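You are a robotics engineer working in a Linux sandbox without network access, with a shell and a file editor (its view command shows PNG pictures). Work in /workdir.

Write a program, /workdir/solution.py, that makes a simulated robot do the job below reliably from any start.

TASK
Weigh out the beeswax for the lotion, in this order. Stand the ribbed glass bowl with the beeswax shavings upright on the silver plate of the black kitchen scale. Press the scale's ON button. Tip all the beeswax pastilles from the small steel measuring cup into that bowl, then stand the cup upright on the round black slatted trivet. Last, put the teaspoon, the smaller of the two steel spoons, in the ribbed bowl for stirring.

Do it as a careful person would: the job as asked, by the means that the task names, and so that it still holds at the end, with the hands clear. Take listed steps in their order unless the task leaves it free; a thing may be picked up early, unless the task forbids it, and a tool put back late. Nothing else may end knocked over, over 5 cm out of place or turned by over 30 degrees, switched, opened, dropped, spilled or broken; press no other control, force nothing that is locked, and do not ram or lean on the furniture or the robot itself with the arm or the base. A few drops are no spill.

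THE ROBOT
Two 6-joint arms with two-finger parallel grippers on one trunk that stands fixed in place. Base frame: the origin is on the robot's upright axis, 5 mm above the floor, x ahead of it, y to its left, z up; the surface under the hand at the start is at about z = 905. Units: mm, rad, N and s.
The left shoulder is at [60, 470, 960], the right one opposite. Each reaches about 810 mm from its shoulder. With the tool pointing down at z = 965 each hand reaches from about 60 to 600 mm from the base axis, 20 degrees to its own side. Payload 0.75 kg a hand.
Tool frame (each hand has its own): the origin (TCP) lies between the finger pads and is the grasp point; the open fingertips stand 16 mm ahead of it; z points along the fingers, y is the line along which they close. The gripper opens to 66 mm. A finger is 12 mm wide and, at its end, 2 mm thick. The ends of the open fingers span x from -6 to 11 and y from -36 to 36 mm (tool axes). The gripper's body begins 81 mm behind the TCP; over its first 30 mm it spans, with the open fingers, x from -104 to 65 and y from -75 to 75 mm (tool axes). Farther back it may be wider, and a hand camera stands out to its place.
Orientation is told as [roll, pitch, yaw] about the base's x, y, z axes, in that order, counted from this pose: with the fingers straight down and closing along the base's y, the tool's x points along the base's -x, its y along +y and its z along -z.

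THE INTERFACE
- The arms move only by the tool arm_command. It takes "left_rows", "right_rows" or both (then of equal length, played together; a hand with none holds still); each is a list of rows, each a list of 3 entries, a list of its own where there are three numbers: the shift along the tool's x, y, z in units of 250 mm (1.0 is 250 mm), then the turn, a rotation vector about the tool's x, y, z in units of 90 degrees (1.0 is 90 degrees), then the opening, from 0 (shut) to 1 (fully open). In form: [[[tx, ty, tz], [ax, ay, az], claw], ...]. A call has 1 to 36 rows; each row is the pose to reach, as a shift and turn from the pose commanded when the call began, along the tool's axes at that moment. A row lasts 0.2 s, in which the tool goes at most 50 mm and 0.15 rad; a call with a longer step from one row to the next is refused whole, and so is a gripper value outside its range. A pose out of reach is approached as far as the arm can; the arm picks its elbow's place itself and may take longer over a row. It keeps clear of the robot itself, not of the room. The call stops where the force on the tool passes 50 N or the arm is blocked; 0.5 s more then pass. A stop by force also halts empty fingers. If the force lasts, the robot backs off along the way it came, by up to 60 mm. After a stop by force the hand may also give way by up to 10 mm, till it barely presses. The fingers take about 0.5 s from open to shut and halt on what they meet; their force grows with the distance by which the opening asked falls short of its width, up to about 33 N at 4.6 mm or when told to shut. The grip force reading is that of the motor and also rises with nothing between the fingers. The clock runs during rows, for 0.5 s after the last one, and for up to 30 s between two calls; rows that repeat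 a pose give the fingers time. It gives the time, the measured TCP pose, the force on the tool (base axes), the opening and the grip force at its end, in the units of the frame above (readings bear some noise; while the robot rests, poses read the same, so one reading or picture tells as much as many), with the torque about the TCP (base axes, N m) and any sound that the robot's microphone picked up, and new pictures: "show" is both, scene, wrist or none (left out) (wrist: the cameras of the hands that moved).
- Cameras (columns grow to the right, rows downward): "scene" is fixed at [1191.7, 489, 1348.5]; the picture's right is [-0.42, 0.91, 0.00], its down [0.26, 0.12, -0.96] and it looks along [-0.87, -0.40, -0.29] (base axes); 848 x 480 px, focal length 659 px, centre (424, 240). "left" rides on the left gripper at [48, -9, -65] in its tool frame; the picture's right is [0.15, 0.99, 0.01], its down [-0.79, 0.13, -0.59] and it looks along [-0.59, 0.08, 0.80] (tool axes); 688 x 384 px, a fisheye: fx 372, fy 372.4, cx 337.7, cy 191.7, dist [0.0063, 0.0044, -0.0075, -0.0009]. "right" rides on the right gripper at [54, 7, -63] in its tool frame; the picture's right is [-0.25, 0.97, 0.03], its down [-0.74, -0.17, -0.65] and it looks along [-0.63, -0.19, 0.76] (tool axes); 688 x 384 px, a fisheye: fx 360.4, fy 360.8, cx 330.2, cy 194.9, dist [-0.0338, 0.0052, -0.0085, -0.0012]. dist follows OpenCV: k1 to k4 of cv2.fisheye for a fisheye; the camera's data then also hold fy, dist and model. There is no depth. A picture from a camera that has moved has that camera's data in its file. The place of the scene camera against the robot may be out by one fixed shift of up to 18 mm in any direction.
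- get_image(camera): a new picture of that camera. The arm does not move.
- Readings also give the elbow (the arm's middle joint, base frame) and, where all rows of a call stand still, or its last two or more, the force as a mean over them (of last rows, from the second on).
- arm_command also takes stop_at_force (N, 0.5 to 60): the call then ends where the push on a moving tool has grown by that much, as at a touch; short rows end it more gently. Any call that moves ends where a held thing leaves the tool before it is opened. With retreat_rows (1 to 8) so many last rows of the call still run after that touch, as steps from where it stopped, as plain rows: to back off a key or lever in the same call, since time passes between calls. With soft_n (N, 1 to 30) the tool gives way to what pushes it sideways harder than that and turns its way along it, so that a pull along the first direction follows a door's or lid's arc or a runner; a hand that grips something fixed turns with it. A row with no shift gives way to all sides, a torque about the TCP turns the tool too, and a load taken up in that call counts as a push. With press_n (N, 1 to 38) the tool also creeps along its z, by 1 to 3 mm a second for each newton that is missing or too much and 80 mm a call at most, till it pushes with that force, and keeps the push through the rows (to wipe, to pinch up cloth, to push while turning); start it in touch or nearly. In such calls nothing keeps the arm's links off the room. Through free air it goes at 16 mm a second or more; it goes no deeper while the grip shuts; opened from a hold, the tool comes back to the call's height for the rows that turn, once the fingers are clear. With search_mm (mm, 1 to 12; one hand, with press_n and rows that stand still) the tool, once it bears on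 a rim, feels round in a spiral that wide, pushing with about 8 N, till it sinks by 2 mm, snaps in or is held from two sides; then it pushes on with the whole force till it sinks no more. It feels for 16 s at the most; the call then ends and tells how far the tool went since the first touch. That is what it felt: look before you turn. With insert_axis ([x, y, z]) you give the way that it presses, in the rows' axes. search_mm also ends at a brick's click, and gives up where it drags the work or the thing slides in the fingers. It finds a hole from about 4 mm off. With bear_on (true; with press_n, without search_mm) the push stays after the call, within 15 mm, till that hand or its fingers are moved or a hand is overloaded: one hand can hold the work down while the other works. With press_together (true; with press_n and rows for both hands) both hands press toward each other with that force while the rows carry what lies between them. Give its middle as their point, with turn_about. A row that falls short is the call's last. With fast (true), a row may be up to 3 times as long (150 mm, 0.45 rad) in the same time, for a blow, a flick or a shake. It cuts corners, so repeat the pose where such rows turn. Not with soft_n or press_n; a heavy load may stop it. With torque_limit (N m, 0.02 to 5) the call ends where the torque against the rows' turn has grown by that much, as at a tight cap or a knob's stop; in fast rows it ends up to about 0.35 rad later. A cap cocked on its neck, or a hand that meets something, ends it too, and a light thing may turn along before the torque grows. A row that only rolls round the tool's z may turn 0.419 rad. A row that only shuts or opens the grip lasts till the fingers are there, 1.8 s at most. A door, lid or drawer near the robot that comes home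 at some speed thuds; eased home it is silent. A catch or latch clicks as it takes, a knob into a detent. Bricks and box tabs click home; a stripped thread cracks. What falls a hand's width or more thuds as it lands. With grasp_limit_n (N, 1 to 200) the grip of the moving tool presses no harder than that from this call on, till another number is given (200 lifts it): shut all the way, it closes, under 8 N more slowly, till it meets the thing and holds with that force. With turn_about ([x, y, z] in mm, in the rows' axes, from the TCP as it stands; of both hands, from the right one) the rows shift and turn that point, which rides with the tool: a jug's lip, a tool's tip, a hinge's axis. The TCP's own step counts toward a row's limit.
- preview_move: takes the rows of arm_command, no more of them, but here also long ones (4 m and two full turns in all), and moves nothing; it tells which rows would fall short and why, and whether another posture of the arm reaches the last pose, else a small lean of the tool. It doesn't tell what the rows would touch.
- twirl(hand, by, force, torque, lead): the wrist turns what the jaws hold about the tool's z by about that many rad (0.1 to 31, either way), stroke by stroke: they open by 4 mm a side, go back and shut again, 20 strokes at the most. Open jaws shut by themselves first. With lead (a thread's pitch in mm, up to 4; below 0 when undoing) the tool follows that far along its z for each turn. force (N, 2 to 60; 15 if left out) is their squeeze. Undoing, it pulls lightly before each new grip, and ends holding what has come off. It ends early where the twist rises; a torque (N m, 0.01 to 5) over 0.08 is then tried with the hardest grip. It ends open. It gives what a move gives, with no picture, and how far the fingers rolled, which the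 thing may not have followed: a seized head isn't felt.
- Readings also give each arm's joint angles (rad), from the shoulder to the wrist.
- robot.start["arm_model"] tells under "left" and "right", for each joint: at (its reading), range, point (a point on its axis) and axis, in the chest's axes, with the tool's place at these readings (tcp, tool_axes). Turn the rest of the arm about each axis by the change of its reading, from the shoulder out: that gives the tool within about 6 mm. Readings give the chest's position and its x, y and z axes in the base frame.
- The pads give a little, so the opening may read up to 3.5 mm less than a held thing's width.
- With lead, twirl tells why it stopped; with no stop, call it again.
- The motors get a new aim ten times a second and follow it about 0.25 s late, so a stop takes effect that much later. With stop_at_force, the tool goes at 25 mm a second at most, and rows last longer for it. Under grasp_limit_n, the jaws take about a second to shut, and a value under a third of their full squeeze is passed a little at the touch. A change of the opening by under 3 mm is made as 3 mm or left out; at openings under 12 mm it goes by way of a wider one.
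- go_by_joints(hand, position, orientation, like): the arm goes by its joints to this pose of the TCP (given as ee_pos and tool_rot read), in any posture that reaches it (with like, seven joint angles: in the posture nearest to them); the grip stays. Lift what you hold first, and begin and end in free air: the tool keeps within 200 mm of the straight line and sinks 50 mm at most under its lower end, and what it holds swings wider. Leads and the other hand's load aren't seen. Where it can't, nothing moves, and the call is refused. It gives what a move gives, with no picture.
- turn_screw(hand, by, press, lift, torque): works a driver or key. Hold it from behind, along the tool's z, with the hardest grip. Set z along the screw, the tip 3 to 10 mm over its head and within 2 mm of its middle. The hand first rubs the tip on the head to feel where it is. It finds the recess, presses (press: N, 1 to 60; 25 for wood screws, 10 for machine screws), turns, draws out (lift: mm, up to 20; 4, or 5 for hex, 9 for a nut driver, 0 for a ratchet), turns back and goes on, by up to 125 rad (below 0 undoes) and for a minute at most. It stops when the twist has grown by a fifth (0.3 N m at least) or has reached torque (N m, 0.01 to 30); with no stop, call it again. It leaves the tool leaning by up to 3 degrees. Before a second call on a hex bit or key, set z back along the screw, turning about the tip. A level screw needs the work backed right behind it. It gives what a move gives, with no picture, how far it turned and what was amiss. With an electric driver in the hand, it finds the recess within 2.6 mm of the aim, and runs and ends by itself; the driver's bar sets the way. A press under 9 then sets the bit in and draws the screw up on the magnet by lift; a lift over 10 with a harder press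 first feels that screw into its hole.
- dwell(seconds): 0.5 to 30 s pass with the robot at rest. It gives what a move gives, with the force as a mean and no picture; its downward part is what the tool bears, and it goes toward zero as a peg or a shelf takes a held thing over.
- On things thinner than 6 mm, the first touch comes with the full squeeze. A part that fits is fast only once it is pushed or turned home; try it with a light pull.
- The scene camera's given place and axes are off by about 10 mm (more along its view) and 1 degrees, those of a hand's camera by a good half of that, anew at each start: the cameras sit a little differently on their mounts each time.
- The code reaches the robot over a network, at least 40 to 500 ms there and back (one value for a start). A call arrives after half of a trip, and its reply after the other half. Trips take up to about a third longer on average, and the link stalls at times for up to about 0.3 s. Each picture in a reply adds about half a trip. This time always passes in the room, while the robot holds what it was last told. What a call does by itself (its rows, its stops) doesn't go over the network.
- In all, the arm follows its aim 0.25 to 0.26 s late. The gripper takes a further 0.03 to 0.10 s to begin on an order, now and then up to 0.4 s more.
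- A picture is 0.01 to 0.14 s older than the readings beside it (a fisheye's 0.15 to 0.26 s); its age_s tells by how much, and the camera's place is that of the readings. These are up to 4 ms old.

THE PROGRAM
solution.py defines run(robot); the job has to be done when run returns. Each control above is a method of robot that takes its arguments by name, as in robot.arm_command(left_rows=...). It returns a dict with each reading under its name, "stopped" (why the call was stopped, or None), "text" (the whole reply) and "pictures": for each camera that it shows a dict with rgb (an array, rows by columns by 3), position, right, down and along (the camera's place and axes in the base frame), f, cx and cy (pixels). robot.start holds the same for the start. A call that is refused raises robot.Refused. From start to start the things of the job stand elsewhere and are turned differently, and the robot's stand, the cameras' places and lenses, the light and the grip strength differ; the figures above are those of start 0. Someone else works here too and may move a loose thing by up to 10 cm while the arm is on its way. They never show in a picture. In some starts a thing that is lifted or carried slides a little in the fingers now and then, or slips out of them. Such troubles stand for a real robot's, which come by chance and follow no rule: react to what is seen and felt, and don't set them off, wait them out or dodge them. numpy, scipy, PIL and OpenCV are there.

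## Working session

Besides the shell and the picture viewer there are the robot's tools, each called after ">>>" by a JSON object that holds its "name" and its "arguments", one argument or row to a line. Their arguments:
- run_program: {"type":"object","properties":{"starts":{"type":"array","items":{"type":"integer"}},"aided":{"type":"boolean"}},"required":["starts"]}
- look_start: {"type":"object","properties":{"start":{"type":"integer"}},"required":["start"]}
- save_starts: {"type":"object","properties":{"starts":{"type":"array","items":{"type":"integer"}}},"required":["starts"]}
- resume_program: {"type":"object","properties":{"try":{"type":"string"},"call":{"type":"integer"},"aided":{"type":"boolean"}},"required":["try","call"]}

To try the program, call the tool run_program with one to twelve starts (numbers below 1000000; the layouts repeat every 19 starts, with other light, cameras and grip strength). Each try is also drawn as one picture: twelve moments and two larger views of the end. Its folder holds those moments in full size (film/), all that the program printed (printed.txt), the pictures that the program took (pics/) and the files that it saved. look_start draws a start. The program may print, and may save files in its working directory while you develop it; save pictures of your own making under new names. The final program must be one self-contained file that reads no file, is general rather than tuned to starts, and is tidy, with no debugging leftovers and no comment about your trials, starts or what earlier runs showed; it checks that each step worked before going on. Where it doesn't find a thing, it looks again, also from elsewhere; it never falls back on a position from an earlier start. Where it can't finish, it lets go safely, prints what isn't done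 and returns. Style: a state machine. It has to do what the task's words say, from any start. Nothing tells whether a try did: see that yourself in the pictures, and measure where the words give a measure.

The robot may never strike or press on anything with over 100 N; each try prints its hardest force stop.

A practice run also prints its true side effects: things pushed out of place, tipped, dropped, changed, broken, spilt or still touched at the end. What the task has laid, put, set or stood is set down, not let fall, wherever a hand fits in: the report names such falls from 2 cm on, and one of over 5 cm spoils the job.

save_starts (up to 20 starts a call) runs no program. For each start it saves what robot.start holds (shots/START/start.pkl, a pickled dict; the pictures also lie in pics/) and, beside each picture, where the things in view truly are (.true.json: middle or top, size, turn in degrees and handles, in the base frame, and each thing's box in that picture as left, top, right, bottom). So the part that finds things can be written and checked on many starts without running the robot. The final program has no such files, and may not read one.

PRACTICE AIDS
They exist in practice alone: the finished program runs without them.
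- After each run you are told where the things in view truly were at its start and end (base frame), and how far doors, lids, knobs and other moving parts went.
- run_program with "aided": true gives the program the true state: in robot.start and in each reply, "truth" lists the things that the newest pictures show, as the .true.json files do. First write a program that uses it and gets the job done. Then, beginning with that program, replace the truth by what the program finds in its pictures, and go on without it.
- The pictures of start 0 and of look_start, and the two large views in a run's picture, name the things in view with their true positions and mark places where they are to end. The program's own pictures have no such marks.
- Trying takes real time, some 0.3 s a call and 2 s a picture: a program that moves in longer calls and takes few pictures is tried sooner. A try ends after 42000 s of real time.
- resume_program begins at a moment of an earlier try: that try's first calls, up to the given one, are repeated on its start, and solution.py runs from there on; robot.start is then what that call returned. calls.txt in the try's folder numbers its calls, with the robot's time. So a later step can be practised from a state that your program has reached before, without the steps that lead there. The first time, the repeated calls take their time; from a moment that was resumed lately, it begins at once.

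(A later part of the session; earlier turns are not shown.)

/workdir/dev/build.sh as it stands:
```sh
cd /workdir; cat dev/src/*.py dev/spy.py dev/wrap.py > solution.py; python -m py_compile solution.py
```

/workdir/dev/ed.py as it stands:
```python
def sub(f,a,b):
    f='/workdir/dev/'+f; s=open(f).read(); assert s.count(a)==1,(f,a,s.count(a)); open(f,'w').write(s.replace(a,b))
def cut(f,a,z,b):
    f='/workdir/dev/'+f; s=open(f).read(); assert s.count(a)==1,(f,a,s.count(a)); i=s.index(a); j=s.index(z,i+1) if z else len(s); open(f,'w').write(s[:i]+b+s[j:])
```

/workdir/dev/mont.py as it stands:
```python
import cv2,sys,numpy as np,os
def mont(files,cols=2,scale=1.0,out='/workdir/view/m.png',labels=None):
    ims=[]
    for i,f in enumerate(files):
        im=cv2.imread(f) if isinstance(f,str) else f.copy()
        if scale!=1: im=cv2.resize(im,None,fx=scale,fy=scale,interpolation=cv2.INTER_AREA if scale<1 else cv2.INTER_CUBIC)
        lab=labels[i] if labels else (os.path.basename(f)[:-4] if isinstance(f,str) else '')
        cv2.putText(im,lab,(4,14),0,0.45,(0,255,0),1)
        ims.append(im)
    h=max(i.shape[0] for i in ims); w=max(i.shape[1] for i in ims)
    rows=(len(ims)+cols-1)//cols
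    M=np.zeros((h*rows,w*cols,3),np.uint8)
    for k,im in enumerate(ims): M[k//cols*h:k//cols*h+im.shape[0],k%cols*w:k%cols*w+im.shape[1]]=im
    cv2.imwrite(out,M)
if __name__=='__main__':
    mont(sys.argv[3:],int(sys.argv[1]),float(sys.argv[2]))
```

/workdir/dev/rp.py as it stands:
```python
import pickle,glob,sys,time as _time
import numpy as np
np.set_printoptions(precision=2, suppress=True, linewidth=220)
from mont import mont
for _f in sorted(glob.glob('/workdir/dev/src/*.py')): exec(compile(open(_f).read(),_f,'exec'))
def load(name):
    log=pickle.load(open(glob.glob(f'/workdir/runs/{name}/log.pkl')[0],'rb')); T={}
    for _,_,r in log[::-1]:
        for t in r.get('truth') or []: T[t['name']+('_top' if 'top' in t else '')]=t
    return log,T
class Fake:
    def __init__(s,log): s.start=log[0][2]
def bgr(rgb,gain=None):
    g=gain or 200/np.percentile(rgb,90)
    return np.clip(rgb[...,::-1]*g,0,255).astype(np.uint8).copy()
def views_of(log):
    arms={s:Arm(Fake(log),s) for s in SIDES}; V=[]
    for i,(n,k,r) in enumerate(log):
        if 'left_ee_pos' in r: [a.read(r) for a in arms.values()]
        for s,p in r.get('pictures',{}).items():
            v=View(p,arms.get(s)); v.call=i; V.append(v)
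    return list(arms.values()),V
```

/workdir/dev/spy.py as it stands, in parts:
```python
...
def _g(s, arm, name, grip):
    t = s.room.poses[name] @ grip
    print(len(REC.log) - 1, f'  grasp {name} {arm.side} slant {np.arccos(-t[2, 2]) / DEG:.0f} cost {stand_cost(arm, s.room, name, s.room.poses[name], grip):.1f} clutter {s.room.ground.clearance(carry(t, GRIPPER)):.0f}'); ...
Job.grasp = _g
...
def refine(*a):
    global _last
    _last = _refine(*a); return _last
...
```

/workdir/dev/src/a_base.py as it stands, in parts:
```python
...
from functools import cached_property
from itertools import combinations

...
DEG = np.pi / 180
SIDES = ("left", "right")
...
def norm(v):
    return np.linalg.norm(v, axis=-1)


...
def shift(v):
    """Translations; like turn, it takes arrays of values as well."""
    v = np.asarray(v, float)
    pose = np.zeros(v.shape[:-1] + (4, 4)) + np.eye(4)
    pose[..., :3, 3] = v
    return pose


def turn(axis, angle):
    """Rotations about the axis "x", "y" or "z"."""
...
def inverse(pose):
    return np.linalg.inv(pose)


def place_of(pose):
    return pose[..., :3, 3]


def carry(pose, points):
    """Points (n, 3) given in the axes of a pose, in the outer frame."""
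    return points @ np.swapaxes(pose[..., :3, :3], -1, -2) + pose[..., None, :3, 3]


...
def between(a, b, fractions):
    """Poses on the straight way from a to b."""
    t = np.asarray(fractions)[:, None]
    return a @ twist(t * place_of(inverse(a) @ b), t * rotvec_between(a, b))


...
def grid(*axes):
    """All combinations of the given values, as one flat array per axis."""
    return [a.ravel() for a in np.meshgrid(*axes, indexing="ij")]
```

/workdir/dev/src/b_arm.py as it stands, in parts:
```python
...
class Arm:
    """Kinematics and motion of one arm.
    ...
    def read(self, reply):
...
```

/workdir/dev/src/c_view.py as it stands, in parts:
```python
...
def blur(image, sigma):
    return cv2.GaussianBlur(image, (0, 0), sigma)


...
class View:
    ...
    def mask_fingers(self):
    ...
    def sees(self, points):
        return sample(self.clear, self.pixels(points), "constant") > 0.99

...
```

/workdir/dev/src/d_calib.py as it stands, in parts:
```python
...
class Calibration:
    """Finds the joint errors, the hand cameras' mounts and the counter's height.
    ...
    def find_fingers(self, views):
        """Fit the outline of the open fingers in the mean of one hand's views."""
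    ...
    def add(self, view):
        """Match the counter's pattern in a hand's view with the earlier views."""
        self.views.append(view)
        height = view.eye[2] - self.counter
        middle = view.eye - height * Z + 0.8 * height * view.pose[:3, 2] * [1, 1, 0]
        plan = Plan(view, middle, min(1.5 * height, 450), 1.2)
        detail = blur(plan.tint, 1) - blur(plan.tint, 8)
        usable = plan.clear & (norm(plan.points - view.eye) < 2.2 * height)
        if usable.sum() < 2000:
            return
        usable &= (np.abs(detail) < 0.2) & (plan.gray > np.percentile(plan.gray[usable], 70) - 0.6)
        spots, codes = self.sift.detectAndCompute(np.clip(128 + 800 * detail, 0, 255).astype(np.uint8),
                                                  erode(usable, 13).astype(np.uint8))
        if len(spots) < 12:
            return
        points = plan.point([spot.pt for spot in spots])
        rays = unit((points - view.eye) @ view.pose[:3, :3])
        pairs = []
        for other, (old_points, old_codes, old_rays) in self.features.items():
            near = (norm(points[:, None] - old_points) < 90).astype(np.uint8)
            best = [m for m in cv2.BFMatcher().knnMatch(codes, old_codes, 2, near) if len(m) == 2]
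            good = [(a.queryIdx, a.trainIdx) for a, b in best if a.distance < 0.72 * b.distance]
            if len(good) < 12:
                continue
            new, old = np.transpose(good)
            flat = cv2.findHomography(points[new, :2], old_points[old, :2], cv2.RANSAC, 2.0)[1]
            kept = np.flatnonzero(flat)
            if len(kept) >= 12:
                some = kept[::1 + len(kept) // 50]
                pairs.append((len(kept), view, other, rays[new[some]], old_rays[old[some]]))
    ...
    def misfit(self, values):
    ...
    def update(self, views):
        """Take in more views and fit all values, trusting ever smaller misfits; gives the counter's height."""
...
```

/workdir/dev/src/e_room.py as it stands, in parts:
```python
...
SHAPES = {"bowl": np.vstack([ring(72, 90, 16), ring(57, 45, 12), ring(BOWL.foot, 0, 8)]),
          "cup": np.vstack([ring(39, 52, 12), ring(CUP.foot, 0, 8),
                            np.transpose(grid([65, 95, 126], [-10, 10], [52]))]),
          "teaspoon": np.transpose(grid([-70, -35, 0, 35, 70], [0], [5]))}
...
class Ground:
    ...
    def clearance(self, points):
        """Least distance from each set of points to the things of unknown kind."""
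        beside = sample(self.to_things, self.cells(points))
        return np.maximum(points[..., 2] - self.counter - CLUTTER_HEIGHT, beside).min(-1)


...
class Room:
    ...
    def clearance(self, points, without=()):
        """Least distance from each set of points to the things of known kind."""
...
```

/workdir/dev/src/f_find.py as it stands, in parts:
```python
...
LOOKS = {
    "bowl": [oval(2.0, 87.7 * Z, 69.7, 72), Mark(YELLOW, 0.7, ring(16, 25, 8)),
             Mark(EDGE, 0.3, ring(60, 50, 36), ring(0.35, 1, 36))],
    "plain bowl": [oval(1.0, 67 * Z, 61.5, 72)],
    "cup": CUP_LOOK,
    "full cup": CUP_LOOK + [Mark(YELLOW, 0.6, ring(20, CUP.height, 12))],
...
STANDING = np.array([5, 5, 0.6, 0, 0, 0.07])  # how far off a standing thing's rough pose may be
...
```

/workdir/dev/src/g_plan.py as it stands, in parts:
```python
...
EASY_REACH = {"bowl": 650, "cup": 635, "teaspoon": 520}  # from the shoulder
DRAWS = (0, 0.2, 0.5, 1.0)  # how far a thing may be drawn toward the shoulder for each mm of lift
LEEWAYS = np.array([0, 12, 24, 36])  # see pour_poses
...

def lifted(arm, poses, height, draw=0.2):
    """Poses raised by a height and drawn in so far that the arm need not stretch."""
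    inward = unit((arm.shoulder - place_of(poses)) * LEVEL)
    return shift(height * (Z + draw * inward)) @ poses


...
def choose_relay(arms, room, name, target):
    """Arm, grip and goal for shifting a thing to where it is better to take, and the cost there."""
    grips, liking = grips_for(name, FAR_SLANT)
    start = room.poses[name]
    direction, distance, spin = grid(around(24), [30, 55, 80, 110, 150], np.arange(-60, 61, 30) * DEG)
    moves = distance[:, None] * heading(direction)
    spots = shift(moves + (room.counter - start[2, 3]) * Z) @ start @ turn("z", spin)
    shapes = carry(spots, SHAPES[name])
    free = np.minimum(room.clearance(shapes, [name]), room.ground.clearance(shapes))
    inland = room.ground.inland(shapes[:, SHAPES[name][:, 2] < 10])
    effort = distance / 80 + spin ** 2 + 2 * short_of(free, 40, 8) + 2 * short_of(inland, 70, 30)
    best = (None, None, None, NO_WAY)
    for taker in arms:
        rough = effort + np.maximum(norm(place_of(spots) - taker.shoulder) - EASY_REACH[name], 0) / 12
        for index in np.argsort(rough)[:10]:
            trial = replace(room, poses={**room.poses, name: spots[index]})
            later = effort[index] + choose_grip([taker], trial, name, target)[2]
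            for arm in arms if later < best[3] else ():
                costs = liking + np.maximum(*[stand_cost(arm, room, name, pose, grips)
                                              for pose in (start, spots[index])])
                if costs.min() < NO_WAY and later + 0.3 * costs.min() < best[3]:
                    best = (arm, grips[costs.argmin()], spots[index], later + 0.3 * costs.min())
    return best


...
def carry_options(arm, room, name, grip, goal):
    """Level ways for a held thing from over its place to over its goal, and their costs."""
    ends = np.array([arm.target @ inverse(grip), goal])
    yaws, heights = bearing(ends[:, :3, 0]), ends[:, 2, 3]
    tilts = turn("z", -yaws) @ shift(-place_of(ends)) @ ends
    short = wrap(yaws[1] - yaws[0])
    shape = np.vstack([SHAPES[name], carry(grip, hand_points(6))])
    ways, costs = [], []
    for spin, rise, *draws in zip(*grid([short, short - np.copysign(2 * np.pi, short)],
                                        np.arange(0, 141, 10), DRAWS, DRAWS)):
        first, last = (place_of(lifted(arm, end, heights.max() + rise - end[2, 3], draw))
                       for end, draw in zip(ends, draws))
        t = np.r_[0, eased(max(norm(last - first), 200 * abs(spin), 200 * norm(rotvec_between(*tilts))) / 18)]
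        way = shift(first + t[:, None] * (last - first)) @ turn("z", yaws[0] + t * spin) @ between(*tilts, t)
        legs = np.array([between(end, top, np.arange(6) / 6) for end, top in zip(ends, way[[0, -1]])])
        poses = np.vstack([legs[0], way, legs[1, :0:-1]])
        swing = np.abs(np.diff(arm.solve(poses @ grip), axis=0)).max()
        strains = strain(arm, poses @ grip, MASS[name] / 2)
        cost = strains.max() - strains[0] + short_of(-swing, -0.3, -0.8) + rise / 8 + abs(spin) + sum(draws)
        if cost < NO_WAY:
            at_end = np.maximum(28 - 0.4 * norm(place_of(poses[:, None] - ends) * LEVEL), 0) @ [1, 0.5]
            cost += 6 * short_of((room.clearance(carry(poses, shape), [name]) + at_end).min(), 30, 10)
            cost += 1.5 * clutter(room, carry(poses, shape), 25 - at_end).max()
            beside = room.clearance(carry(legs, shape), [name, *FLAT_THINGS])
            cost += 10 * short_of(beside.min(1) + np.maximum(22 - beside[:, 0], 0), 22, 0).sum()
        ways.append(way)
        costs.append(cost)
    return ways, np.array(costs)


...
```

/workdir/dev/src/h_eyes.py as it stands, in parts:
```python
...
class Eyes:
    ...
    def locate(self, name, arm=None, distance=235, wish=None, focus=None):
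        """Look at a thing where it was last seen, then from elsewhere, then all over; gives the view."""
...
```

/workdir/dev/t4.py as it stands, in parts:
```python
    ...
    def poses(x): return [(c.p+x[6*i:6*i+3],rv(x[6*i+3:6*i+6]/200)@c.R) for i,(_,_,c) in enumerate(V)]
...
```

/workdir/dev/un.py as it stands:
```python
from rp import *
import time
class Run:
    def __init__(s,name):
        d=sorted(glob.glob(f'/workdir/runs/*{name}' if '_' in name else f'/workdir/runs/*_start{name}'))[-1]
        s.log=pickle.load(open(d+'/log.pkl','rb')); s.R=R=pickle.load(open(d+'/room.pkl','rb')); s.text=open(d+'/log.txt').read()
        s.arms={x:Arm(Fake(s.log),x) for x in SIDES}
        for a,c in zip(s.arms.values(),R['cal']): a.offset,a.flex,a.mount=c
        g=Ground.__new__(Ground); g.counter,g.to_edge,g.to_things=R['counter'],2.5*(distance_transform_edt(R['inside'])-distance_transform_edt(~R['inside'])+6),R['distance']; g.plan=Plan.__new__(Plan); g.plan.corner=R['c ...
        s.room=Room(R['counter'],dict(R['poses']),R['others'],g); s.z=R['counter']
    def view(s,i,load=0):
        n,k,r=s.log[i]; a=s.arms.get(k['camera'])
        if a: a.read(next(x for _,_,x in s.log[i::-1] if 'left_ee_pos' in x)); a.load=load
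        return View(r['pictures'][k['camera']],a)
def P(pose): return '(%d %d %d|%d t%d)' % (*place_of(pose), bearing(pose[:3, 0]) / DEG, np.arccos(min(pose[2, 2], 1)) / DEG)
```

```bash
cd /workdir/dev && python3 - <<'E'
from ed import *
sub('src/g_plan.py','DRAWS = (0, 0.2, 0.5, 1.0)  # how far a thing may be drawn toward the shoulder for each mm of lift',
'''# How far a thing may be drawn toward the shoulder, and aside, for each mm of lift.
DRAWS = ((0, 0), (0.2, 0), (0.5, 0), (1, 0), (0.3, 0.4), (0.3, -0.4))''')
sub('src/g_plan.py','''def lifted(arm, poses, height, draw=0.2):''','''def lifted(arm, poses, height, draw=0.2, aside=0.0):''')
sub('src/g_plan.py','''(Z + draw * inward)) @ poses''','''(Z + draw * inward + aside * np.cross(Z, inward))) @ poses''')
sub('src/g_plan.py','''    for spin, rise, *draws in zip(*grid([short, short - np.copysign(2 * np.pi, short)],
                                        np.arange(0, 141, 10), DRAWS, DRAWS)):
        first, last = (place_of(lifted(arm, end, heights.max() + rise - end[2, 3], draw))''','''    spins = (short, short - np.copysign(2 * np.pi, short))
    for spin, rise, *draws in product(spins, range(0, 141, 10), DRAWS, DRAWS):
        first, last = (place_of(lifted(arm, end, heights.max() + rise - end[2, 3], *draw))''')
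sub('src/g_plan.py','np.arange(6) / 6','np.arange(10) / 10')
sub('src/g_plan.py','abs(spin) + sum(draws)','abs(spin) + np.abs(draws).sum()')
sub('src/a_base.py','from itertools import combinations','from itertools import combinations, product')
sub('src/g_plan.py','''    free = np.minimum(room.clearance(shapes, [name]), room.ground.clearance(shapes))
    inland =''','''    free = np.minimum(room.clearance(np.hstack([shapes, shapes + 55 * Z]), [name]), room.ground.clearance(shapes))
    inland =''')
sub('spy.py','np.arccos(-t[2, 2])','np.arccos(min(1, -t[2, 2]))')
E
python3 - <<'E'
from un import *
r=Run('023_start47'); room=r.room; arm=r.arms['left']; z=r.z
room.poses['bowl']=shift([468,-8,z+19.4]); cup=room.poses['cup']=shift([588,116,935])@turn('z',-104*DEG)
r.view(209,.1); arm.goal=arm.motors; g=inverse(cup)@arm.pose
goal=shift([402,31,1058])@turn('z',-74*DEG)
t=time.time(); w,c=carry_options(arm,room,'cup',g,goal); k=c.argmin(); print(time.time()-t,c[k],P(w[k][0]),P(w[k][-1]), room.clearance(carry(between(cup,w[k][0],np.linspace(0,1,12)),SHAPES['cup']),['cup']).round())
print([i for i,(n,k,_) in enumerate(r.log[:52]) if n=='get_image'])
E
python3 show2.py 2 0.8 023_start47:7 10 32 35; cat src/c_view.py
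```

```text
0.741055965423584 4.8186000270117235 (584 177 1058|-104 t0) (402 31 1058|-73 t0) [20. 17. 14. 12. 11. 16. 27. 38. 50. 61. 72. 83.]
[4, 7, 10, 13, 16, 19, 22, 25, 30, 33, 36, 39, 42, 45, 48, 51]
# ------------------------------------------------------------------ pictures

SHARP = 1.2
BLURS = (8, 4, 2, SHARP)  # px


def blur(image, sigma):
    return cv2.GaussianBlur(image, (0, 0), sigma)


def sample(image, pixels, outside="nearest"):
    return map_coordinates(image, [pixels[..., 1], pixels[..., 0]], order=1, mode=outside)


def edge_field(gray):
    """Edges as complex numbers: twice their direction, of a length that levels off at 1."""
    along = (cv2.Sobel(gray, -1, 0, 1) - 1j * cv2.Sobel(gray, -1, 1, 0)) / 8
    edges = along ** 2 / (np.abs(along) ** 2 + 0.02 ** 2)
    return np.dstack([edges.real, edges.imag])


class View:
    """A picture with its camera's geometry; arm is None for the scene camera."""

    def __init__(self, picture, arm=None):
        self.arm = arm
        self.rgb = np.asarray(picture["rgb"])
        self.gray = np.log(blur(self.rgb.mean(2, np.float32), 0.7) + 10)
        self.focal = np.array([picture["f"], picture.get("fy", picture["f"])])
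        self.middle = np.array([picture["cx"], picture["cy"]])
        self.dist = picture["dist"] if picture.get("model") == "fisheye" else None
        self.range = 1500 if self.dist is None else 300  # up to which it shows things well
        self.pose = camera_pose(picture)
        self.clear = np.ones(self.gray.shape, np.float32)  # 0 where nothing can be seen
        if arm:
            self.motors, self.gap = arm.motors, arm.gap
            self.torques = arm.weight_torques(arm.motors)
            self.rounding = inverse(arm.forward(arm.motors)) @ arm.reading
            self.bracket = inverse(arm.reading) @ self.pose
            self.locate()
            self.mask_fingers()

    def locate(self):
        """Set the tool's and the camera's pose from the arm's calibration."""
        arm = self.arm
        self.tool = arm.forward(self.motors + arm.joint_error(self.torques)) @ self.rounding
        self.pose = self.tool @ self.bracket @ arm.mount

    def mask_fingers(self):
        rows, columns = self.gray.shape
        rays = self.local_rays(np.dstack(np.meshgrid(np.arange(columns), np.arange(rows))))
        hidden = rays[..., 2] < np.cos(58 * DEG)
        camera = inverse(self.pose) @ self.tool
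        for sign in (-1, 1):
            corners = carry(camera, finger_corners(self.gap, sign))
            faces = ConvexHull(np.vstack([corners, np.zeros(3)])).equations
            hidden |= (rays @ faces[np.abs(faces[:, 3]) < 1e-6, :3].T < 0.008).all(-1)
        self.clear = (~hidden).astype(np.float32)

    @property
    def eye(self):
        return place_of(self.pose)

    def tones(self):
        """How dark, yellow, smooth, plain and shiny each pixel is, from 0 to 1, against the light counter."""
        log, clear = np.log(blur(np.float32(self.rgb), 1.2) + 10), self.clear > 0
        low, high = np.percentile(self.gray[clear], [45, 80])
        log -= np.median(log[clear & (self.gray >= low) & (self.gray <= high)], 0)
        dark = np.clip(-log.mean(2) / 0.6 - 0.3, 0, 1)
        yellow = np.clip((log[..., :2].min(2) - log[..., 2]) / 0.3 - 0.3, 0, 1)
        neutral = blur(np.clip(1.6 - np.ptp(log, axis=2) / 0.25, 0, 1), 1.5)
        rough = blur((self.gray - blur(self.gray, 2)) ** 2, 1.2)
        smooth = 1 / (1 + rough / 0.035 ** 2)
        plain = (1 - dark) * neutral * smooth
        shiny = neutral * (1 - (1 - 0.5 * dark) / (1 + blur(rough, 1.5) / 0.04 ** 2))
        return np.dstack([dark, yellow, smooth, plain ** 2, shiny ** 2])

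    @cached_property
    def pyramid(self):
        """Edges, tones and clearness in thousandths, for each degree of blur."""
        layers = np.dstack([edge_field(self.gray), self.tones(), self.clear]) * self.clear[..., None]
        return {sigma: np.int16(1000 * blur(layers, sigma)[::int(sigma), ::int(sigma)]) for sigma in BLURS}

    def cues(self, pixels, sigma=SHARP):
        """Edges, tones and clearness at rows of pixels."""
        return cv2.remap(self.pyramid[sigma], np.float32(pixels / int(sigma)), None, cv2.INTER_LINEAR) / np.float32(1000)

    def spread(self, angle):
        return np.polyval([*self.dist[::-1], 1], np.minimum(angle, 1.25) ** 2)

    def local_pixels(self, points):
        """Pixels of points given in the camera's axes."""
        if self.dist is None:
            scale = 1 / np.maximum(points[..., 2], 1e-3)
        else:
            radius = np.hypot(points[..., 0], points[..., 1]) + 1e-9
            angle = np.arctan2(radius, points[..., 2])
            scale = angle * self.spread(angle) / radius
        return points[..., :2] * scale[..., None] * self.focal + self.middle

    def local_rays(self, pixels):
        """Unit rays of pixels, in the camera's axes."""
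        flat = (pixels - self.middle) / self.focal
        radius = norm(flat)[..., None]
        angle = np.arctan(radius)
        if self.dist is not None:
            for _ in range(6):
                angle = radius / self.spread(angle)
        return np.concatenate([unit(flat) * np.sin(angle), np.cos(angle)], -1)

    def pixels(self, points):
        return self.local_pixels((points - self.eye) @ self.pose[:3, :3])

    def sees(self, points):
        return sample(self.clear, self.pixels(points), "constant") > 0.99

    def trust(self, points):
        """How much this view counts for points, by their distance."""
        return np.minimum(self.range / norm(points - self.eye), 1) ** 3


class Plan:
    """A view redrawn as seen from straight above, true at the middle's height.

    Columns run along the base's x, rows along its y.
    """

    def __init__(self, view, middle, reach, cell):
        self.cell = cell
        counts = (np.ones(2) * reach / cell).astype(int)
        self.corner = middle - np.r_[counts * cell, 0]
        self.points = self.point(np.dstack(np.meshgrid(*map(np.arange, 2 * counts + 1))))
        self.pixels = pixels = view.pixels(self.points).astype(np.float32)
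        shrink = cell * view.focal[0] / norm(middle - view.eye)
        rgb = cv2.remap(blur(np.float32(view.rgb), max(0.35 * shrink, 0.3)), pixels, None,
                        cv2.INTER_LINEAR, borderMode=cv2.BORDER_REPLICATE)
        self.clear = cv2.remap(view.clear, pixels, None, cv2.INTER_LINEAR) > 0.99
        self.gray = np.log(rgb.mean(2) + 10)
        self.tint = np.log(rgb + 10) @ np.float32([-0.5, 0, 1.5])  # brings out the counter's pattern

    def point(self, cells):
        return self.corner + np.asarray(cells) @ np.eye(2, 3) * self.cell


def erode(mask, size):
    return cv2.erode(mask.astype(np.uint8), np.ones((size, size), np.uint8)) > 0
```

View /workdir/view/m.png

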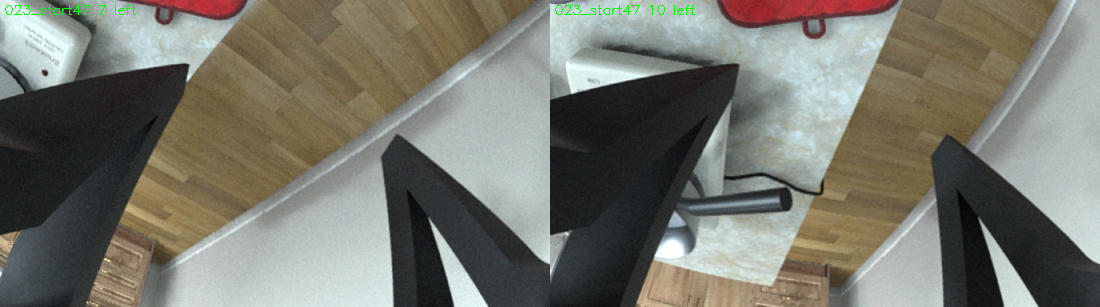

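```bash
cd /workdir/dev && cat > r8.py <<'E'
from un import *
import rp,inspect
src=open('/workdir/dev/src/d_calib.py').read()
variants={'now':src,'r.85':src.replace('0.72 *','0.85 *'),'b1.5r.85':src.replace('0.72 *','0.85 *').replace('blur(plan.tint, 1)','blur(plan.tint, 1.6)'),'r.9':src.replace('0.72 *','0.9 *')}
truth={'023_start47':dict(bowl=(535,-215),scale=(468,-21),trivet=(433,177),z=916),'022_start23':dict(bowl=(523,-1),scale=(401,370),trivet=(433,161),z=920),'022_start33':dict(bowl=(512,-173),scale=(469,24),trivet=(434,243),z=920),'022_start39':dict(bowl=(503,-168),scale=(449,4),trivet=(359,238),z=916),
'023_start49':dict(bowl=(497,-34),scale=(422,121),trivet=(332,353),z=907),'022_start38':dict(bowl=(513,-118),scale=(456,38),trivet=(379,246),z=905)}
for name in list(truth)[int(sys.argv[1])::2]:
  r=Run(name); T=truth[name]
  for vn,s in variants.items():
    exec(s,rp.__dict__); 
    r.arms={x:Arm(Fake(r.log),x) for x in SIDES}; arms=list(r.arms.values())
    V=[r.view(i) for i,(n,k,_) in enumerate(r.log[:r.R['calls']]) if n=='get_image']
    C=rp.Calibration(arms); C.find_fingers(V[:8]); C.find_fingers(V[8:16]); C.update(V[:16]); n0=len(C.matches)
    for v in V[16:]: v.locate(); v.mask_fingers()
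    z=C.update(V[16:]); m=np.abs(C.misfit(C.values)); out=''
    for n in ('bowl','scale','trivet'):
        for a in arms:
            vs=[v for v in V if v.arm is a and v.sees(place_of(r.room.poses[n])[None])[0]]; vs=sorted(vs,key=lambda v:norm(v.eye-place_of(r.room.poses[n])))[:1]
            if vs:
                p=r.room.poses[n].copy(); p[2,3]+=z-r.z; p,c=refine(vs,LOOKS[n],p,STANDING)
                if c>.4: out+=' %s%s(%d %d)'%(n[0],a.side[0],*(place_of(p)[:2]-T[n]).round())
    print(name[-2:],vn.ljust(8),n0,'L%d R%d X%d'%tuple(sum({x[0].arm,x[1].arm}==set(s) for x in C.matches) for s in (arms[:1],arms[1:],arms)),'mis %.2f %.1f'%(np.median(m),np.percentile(m,97)),'dz %.1f'%(z-T['z']),out,flush=True)
E
python3 r8.py 0 > /tmp/a0 & python3 r8.py 1; wait; cat /tmp/a0
```

```text
23 now      31 L17 R17 X2 mis 0.29 1.0 dz -1.4  bl(0 -3) br(1 -1) sl(0 -1) tl(0 -1) tr(0 -2)
23 r.85     36 L22 R19 X4 mis 0.31 1.3 dz -1.5  bl(1 -2) br(1 -1) sl(0 -1) tl(0 -1) tr(0 -2)
23 b1.5r.85 37 L25 R18 X6 mis 0.35 1.4 dz -1.6  bl(0 -3) br(0 -1) sl(-1 -1) tl(-1 -1) tr(-1 -2)
23 r.9      37 L25 R20 X3 mis 0.33 25.8 dz -1.8  bl(1 -2) br(1 -1) sl(0 0) tl(0 -1) tr(0 -2)
39 now      20 L27 R4 X4 mis 0.31 1.3 dz -2.3  br(-5 2) sl(-2 -3) sr(-1 -2) tl(-1 -2) tr(0 -3)
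39 r.85     23 L27 R4 X6 mis 0.33 1.5 dz -1.8  br(-6 1) sl(-2 -3) sr(-1 -2) tl(-2 -2) tr(-1 -3)
39 b1.5r.85 32 L29 R12 X9 mis 0.36 1.4 dz -1.9  br(-7 1) sl(-3 -3) sr(-2 -2) tl(-2 -2) tr(-1 -3)
39 r.9      24 L28 R5 X7 mis 0.33 1.9 dz -2.0  br(-6 1) sl(-3 -3) sr(-1 -3) tl(-2 -2) tr(-3 -4)
38 now      34 L25 R19 X5 mis 0.37 1.5 dz 2.0  bl(-1 -3) br(-4 1) sl(0 -3) sr(1 -2) tl(-1 -2)
38 r.85     36 L27 R21 X6 mis 0.40 1.6 dz 2.0  bl(-1 -3) br(-4 1) sl(0 -3) sr(1 -2) tl(-1 -2)
38 b1.5r.85 39 L28 R21 X9 mis 0.40 1.6 dz 1.8  bl(-2 -2) br(-4 1) sl(-1 -3) sr(0 -2) tl(-2 -2)
38 r.9      37 L28 R21 X7 mis 0.41 1.8 dz 2.1  bl(-2 -3) br(-4 1) sl(-1 -3) sr(0 -2) tl(-2 -2)
47 now      9 L13 R1 X1 mis 0.33 1.2 dz 1.5  bl(-3 8) br(-7 3) sl(-7 4) sr(-9 4) tl(-7 4)
47 r.85     12 L18 R4 X1 mis 0.37 27.1 dz 1.0  bl(-3 6) br(-7 2) sl(-8 4) sr(-10 3) tl(-8 3)
47 b1.5r.85 23 L24 R11 X6 mis 0.41 30.4 dz 0.5  bl(-3 8) br(-6 2) sl(-7 4) sr(-8 3) tl(-7 3)
47 r.9      15 L20 R6 X3 mis 0.46 58.6 dz 1.3  bl(-6 5) br(-8 2) sl(-10 2) sr(-10 2) tl(-9 2)
33 now      18 L11 R19 X6 mis 0.54 2.2 dz -3.5  br(0 -3) sl(-5 -3) sr(-4 -2) tl(-5 -3) tr(-5 -2)
33 r.85     26 L14 R22 X10 mis 0.60 3.0 dz -3.2  br(-1 -1) sl(-5 -3) sr(-5 -2) tl(-5 -3) tr(-7 -3)
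33 b1.5r.85 36 L22 R23 X12 mis 0.59 2.6 dz -2.1  br(-1 -2) sl(-5 -3) sr(-5 -2) tl(-5 -3) tr(-6 -3)
33 r.9      27 L16 R22 X9 mis 0.62 24.0 dz -3.7  br(-5 1) sl(-4 -2) sr(-4 0) tl(-4 -2) tr(-6 -1)
49 now      40 L31 R17 X10 mis 0.33 1.5 dz -3.9  bl(2 -6) br(-2 -4) sl(2 -4) sr(2 -5) tl(5 -3)
49 r.85     41 L32 R17 X11 mis 0.35 1.9 dz -4.0  bl(2 -6) br(-2 -4) sl(2 -4) sr(2 -5) tl(5 -3)
49 b1.5r.85 41 L31 R17 X12 mis 0.36 1.6 dz -3.5  bl(2 -6) br(-3 -4) sl(2 -4) sr(2 -5) tl(5 -3)
49 r.9      40 L33 R16 X11 mis 0.35 2.1 dz -4.1  bl(3 -6) br(-2 -3) sl(2 -4) sr(2 -5) tl(5 -2)
```

```bash
cd /workdir/dev && sed -i "s/^variants=.*/variants={'b1.6r.76':src.replace('0.72 *','0.76 *').replace('blur(plan.tint, 1)','blur(plan.tint, 1.6)'),'b2r.76':src.replace('0.72 *','0.76 *').replace('blur(plan.tint, 1)','blur(plan.tint, 2)').replace('800 *','1000 *')}/" r8.py && (python3 r8.py 0 > /tmp/a0 & python3 r8.py 1; wait; cat /tmp/a0)
```

```text
23 b1.6r.76 37 L25 R18 X4 mis 0.33 1.3 dz -1.9  bl(0 -3) br(0 -1) sl(-1 -1) tl(-1 -1) tr(-1 -2)
23 b2r.76   38 L24 R18 X5 mis 0.33 1.4 dz -1.3  bl(0 -3) br(1 -1) sl(-1 -1) tl(-1 -1) tr(-1 -2)
39 b1.6r.76 29 L28 R10 X7 mis 0.34 1.4 dz -2.2  br(-7 1) sl(-4 -4) sr(-2 -3) tl(-2 -2) tr(-3 -4)
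39 b2r.76   31 L28 R12 X8 mis 0.37 1.5 dz -2.2  br(-7 1) sl(-3 -3) sr(-2 -2) tl(-2 -2) tr(0 -3)
38 b1.6r.76 39 L27 R21 X8 mis 0.39 1.6 dz 2.2  bl(-2 -3) br(-4 1) sl(-1 -3) sr(0 -2) tl(-2 -2)
38 b2r.76   37 L26 R22 X5 mis 0.39 1.7 dz 1.9  bl(-1 -3) br(-4 1) sl(-1 -3) sr(1 -2) tl(-1 -2)
47 b1.6r.76 22 L24 R10 X3 mis 0.38 2.6 dz 0.8  bl(-2 6) br(-6 2) sl(-7 4) sr(-9 2) tl(-8 3)
47 b2r.76   26 L24 R15 X5 mis 0.42 2.3 dz 0.5  bl(-4 6) br(-6 2) sl(-8 3) sr(-9 2) tl(-8 3)
33 b1.6r.76 34 L22 R22 X11 mis 0.58 2.7 dz -2.0  br(-1 -2) sl(-5 -3) sr(-5 -2) tl(-5 -3) tr(-6 -4)
33 b2r.76   32 L24 R18 X9 mis 0.55 2.8 dz -1.2  br(-2 -3) sl(-5 -3) sr(-5 -2) tl(-5 -3) tr(-6 -2)
49 b1.6r.76 42 L30 R18 X10 mis 0.34 1.5 dz -4.0  bl(2 -7) br(-2 -4) sl(2 -4) sr(3 -6) tl(5 -3)
49 b2r.76   41 L29 R17 X11 mis 0.34 1.5 dz -3.8  bl(2 -6) br(-3 -4) sl(2 -4) sr(2 -5) tl(5 -3)
```

```bash
cd /workdir/dev && python3 - <<'E'
from ed import *
sub('src/d_calib.py','0.72 * b','0.75 * b')
sub('src/d_calib.py','blur(plan.tint, 1) -','blur(plan.tint, 1.8) -')
sub('src/d_calib.py','800 * detail','950 * detail')
E
sh build.sh
```

```text
(no output)
```

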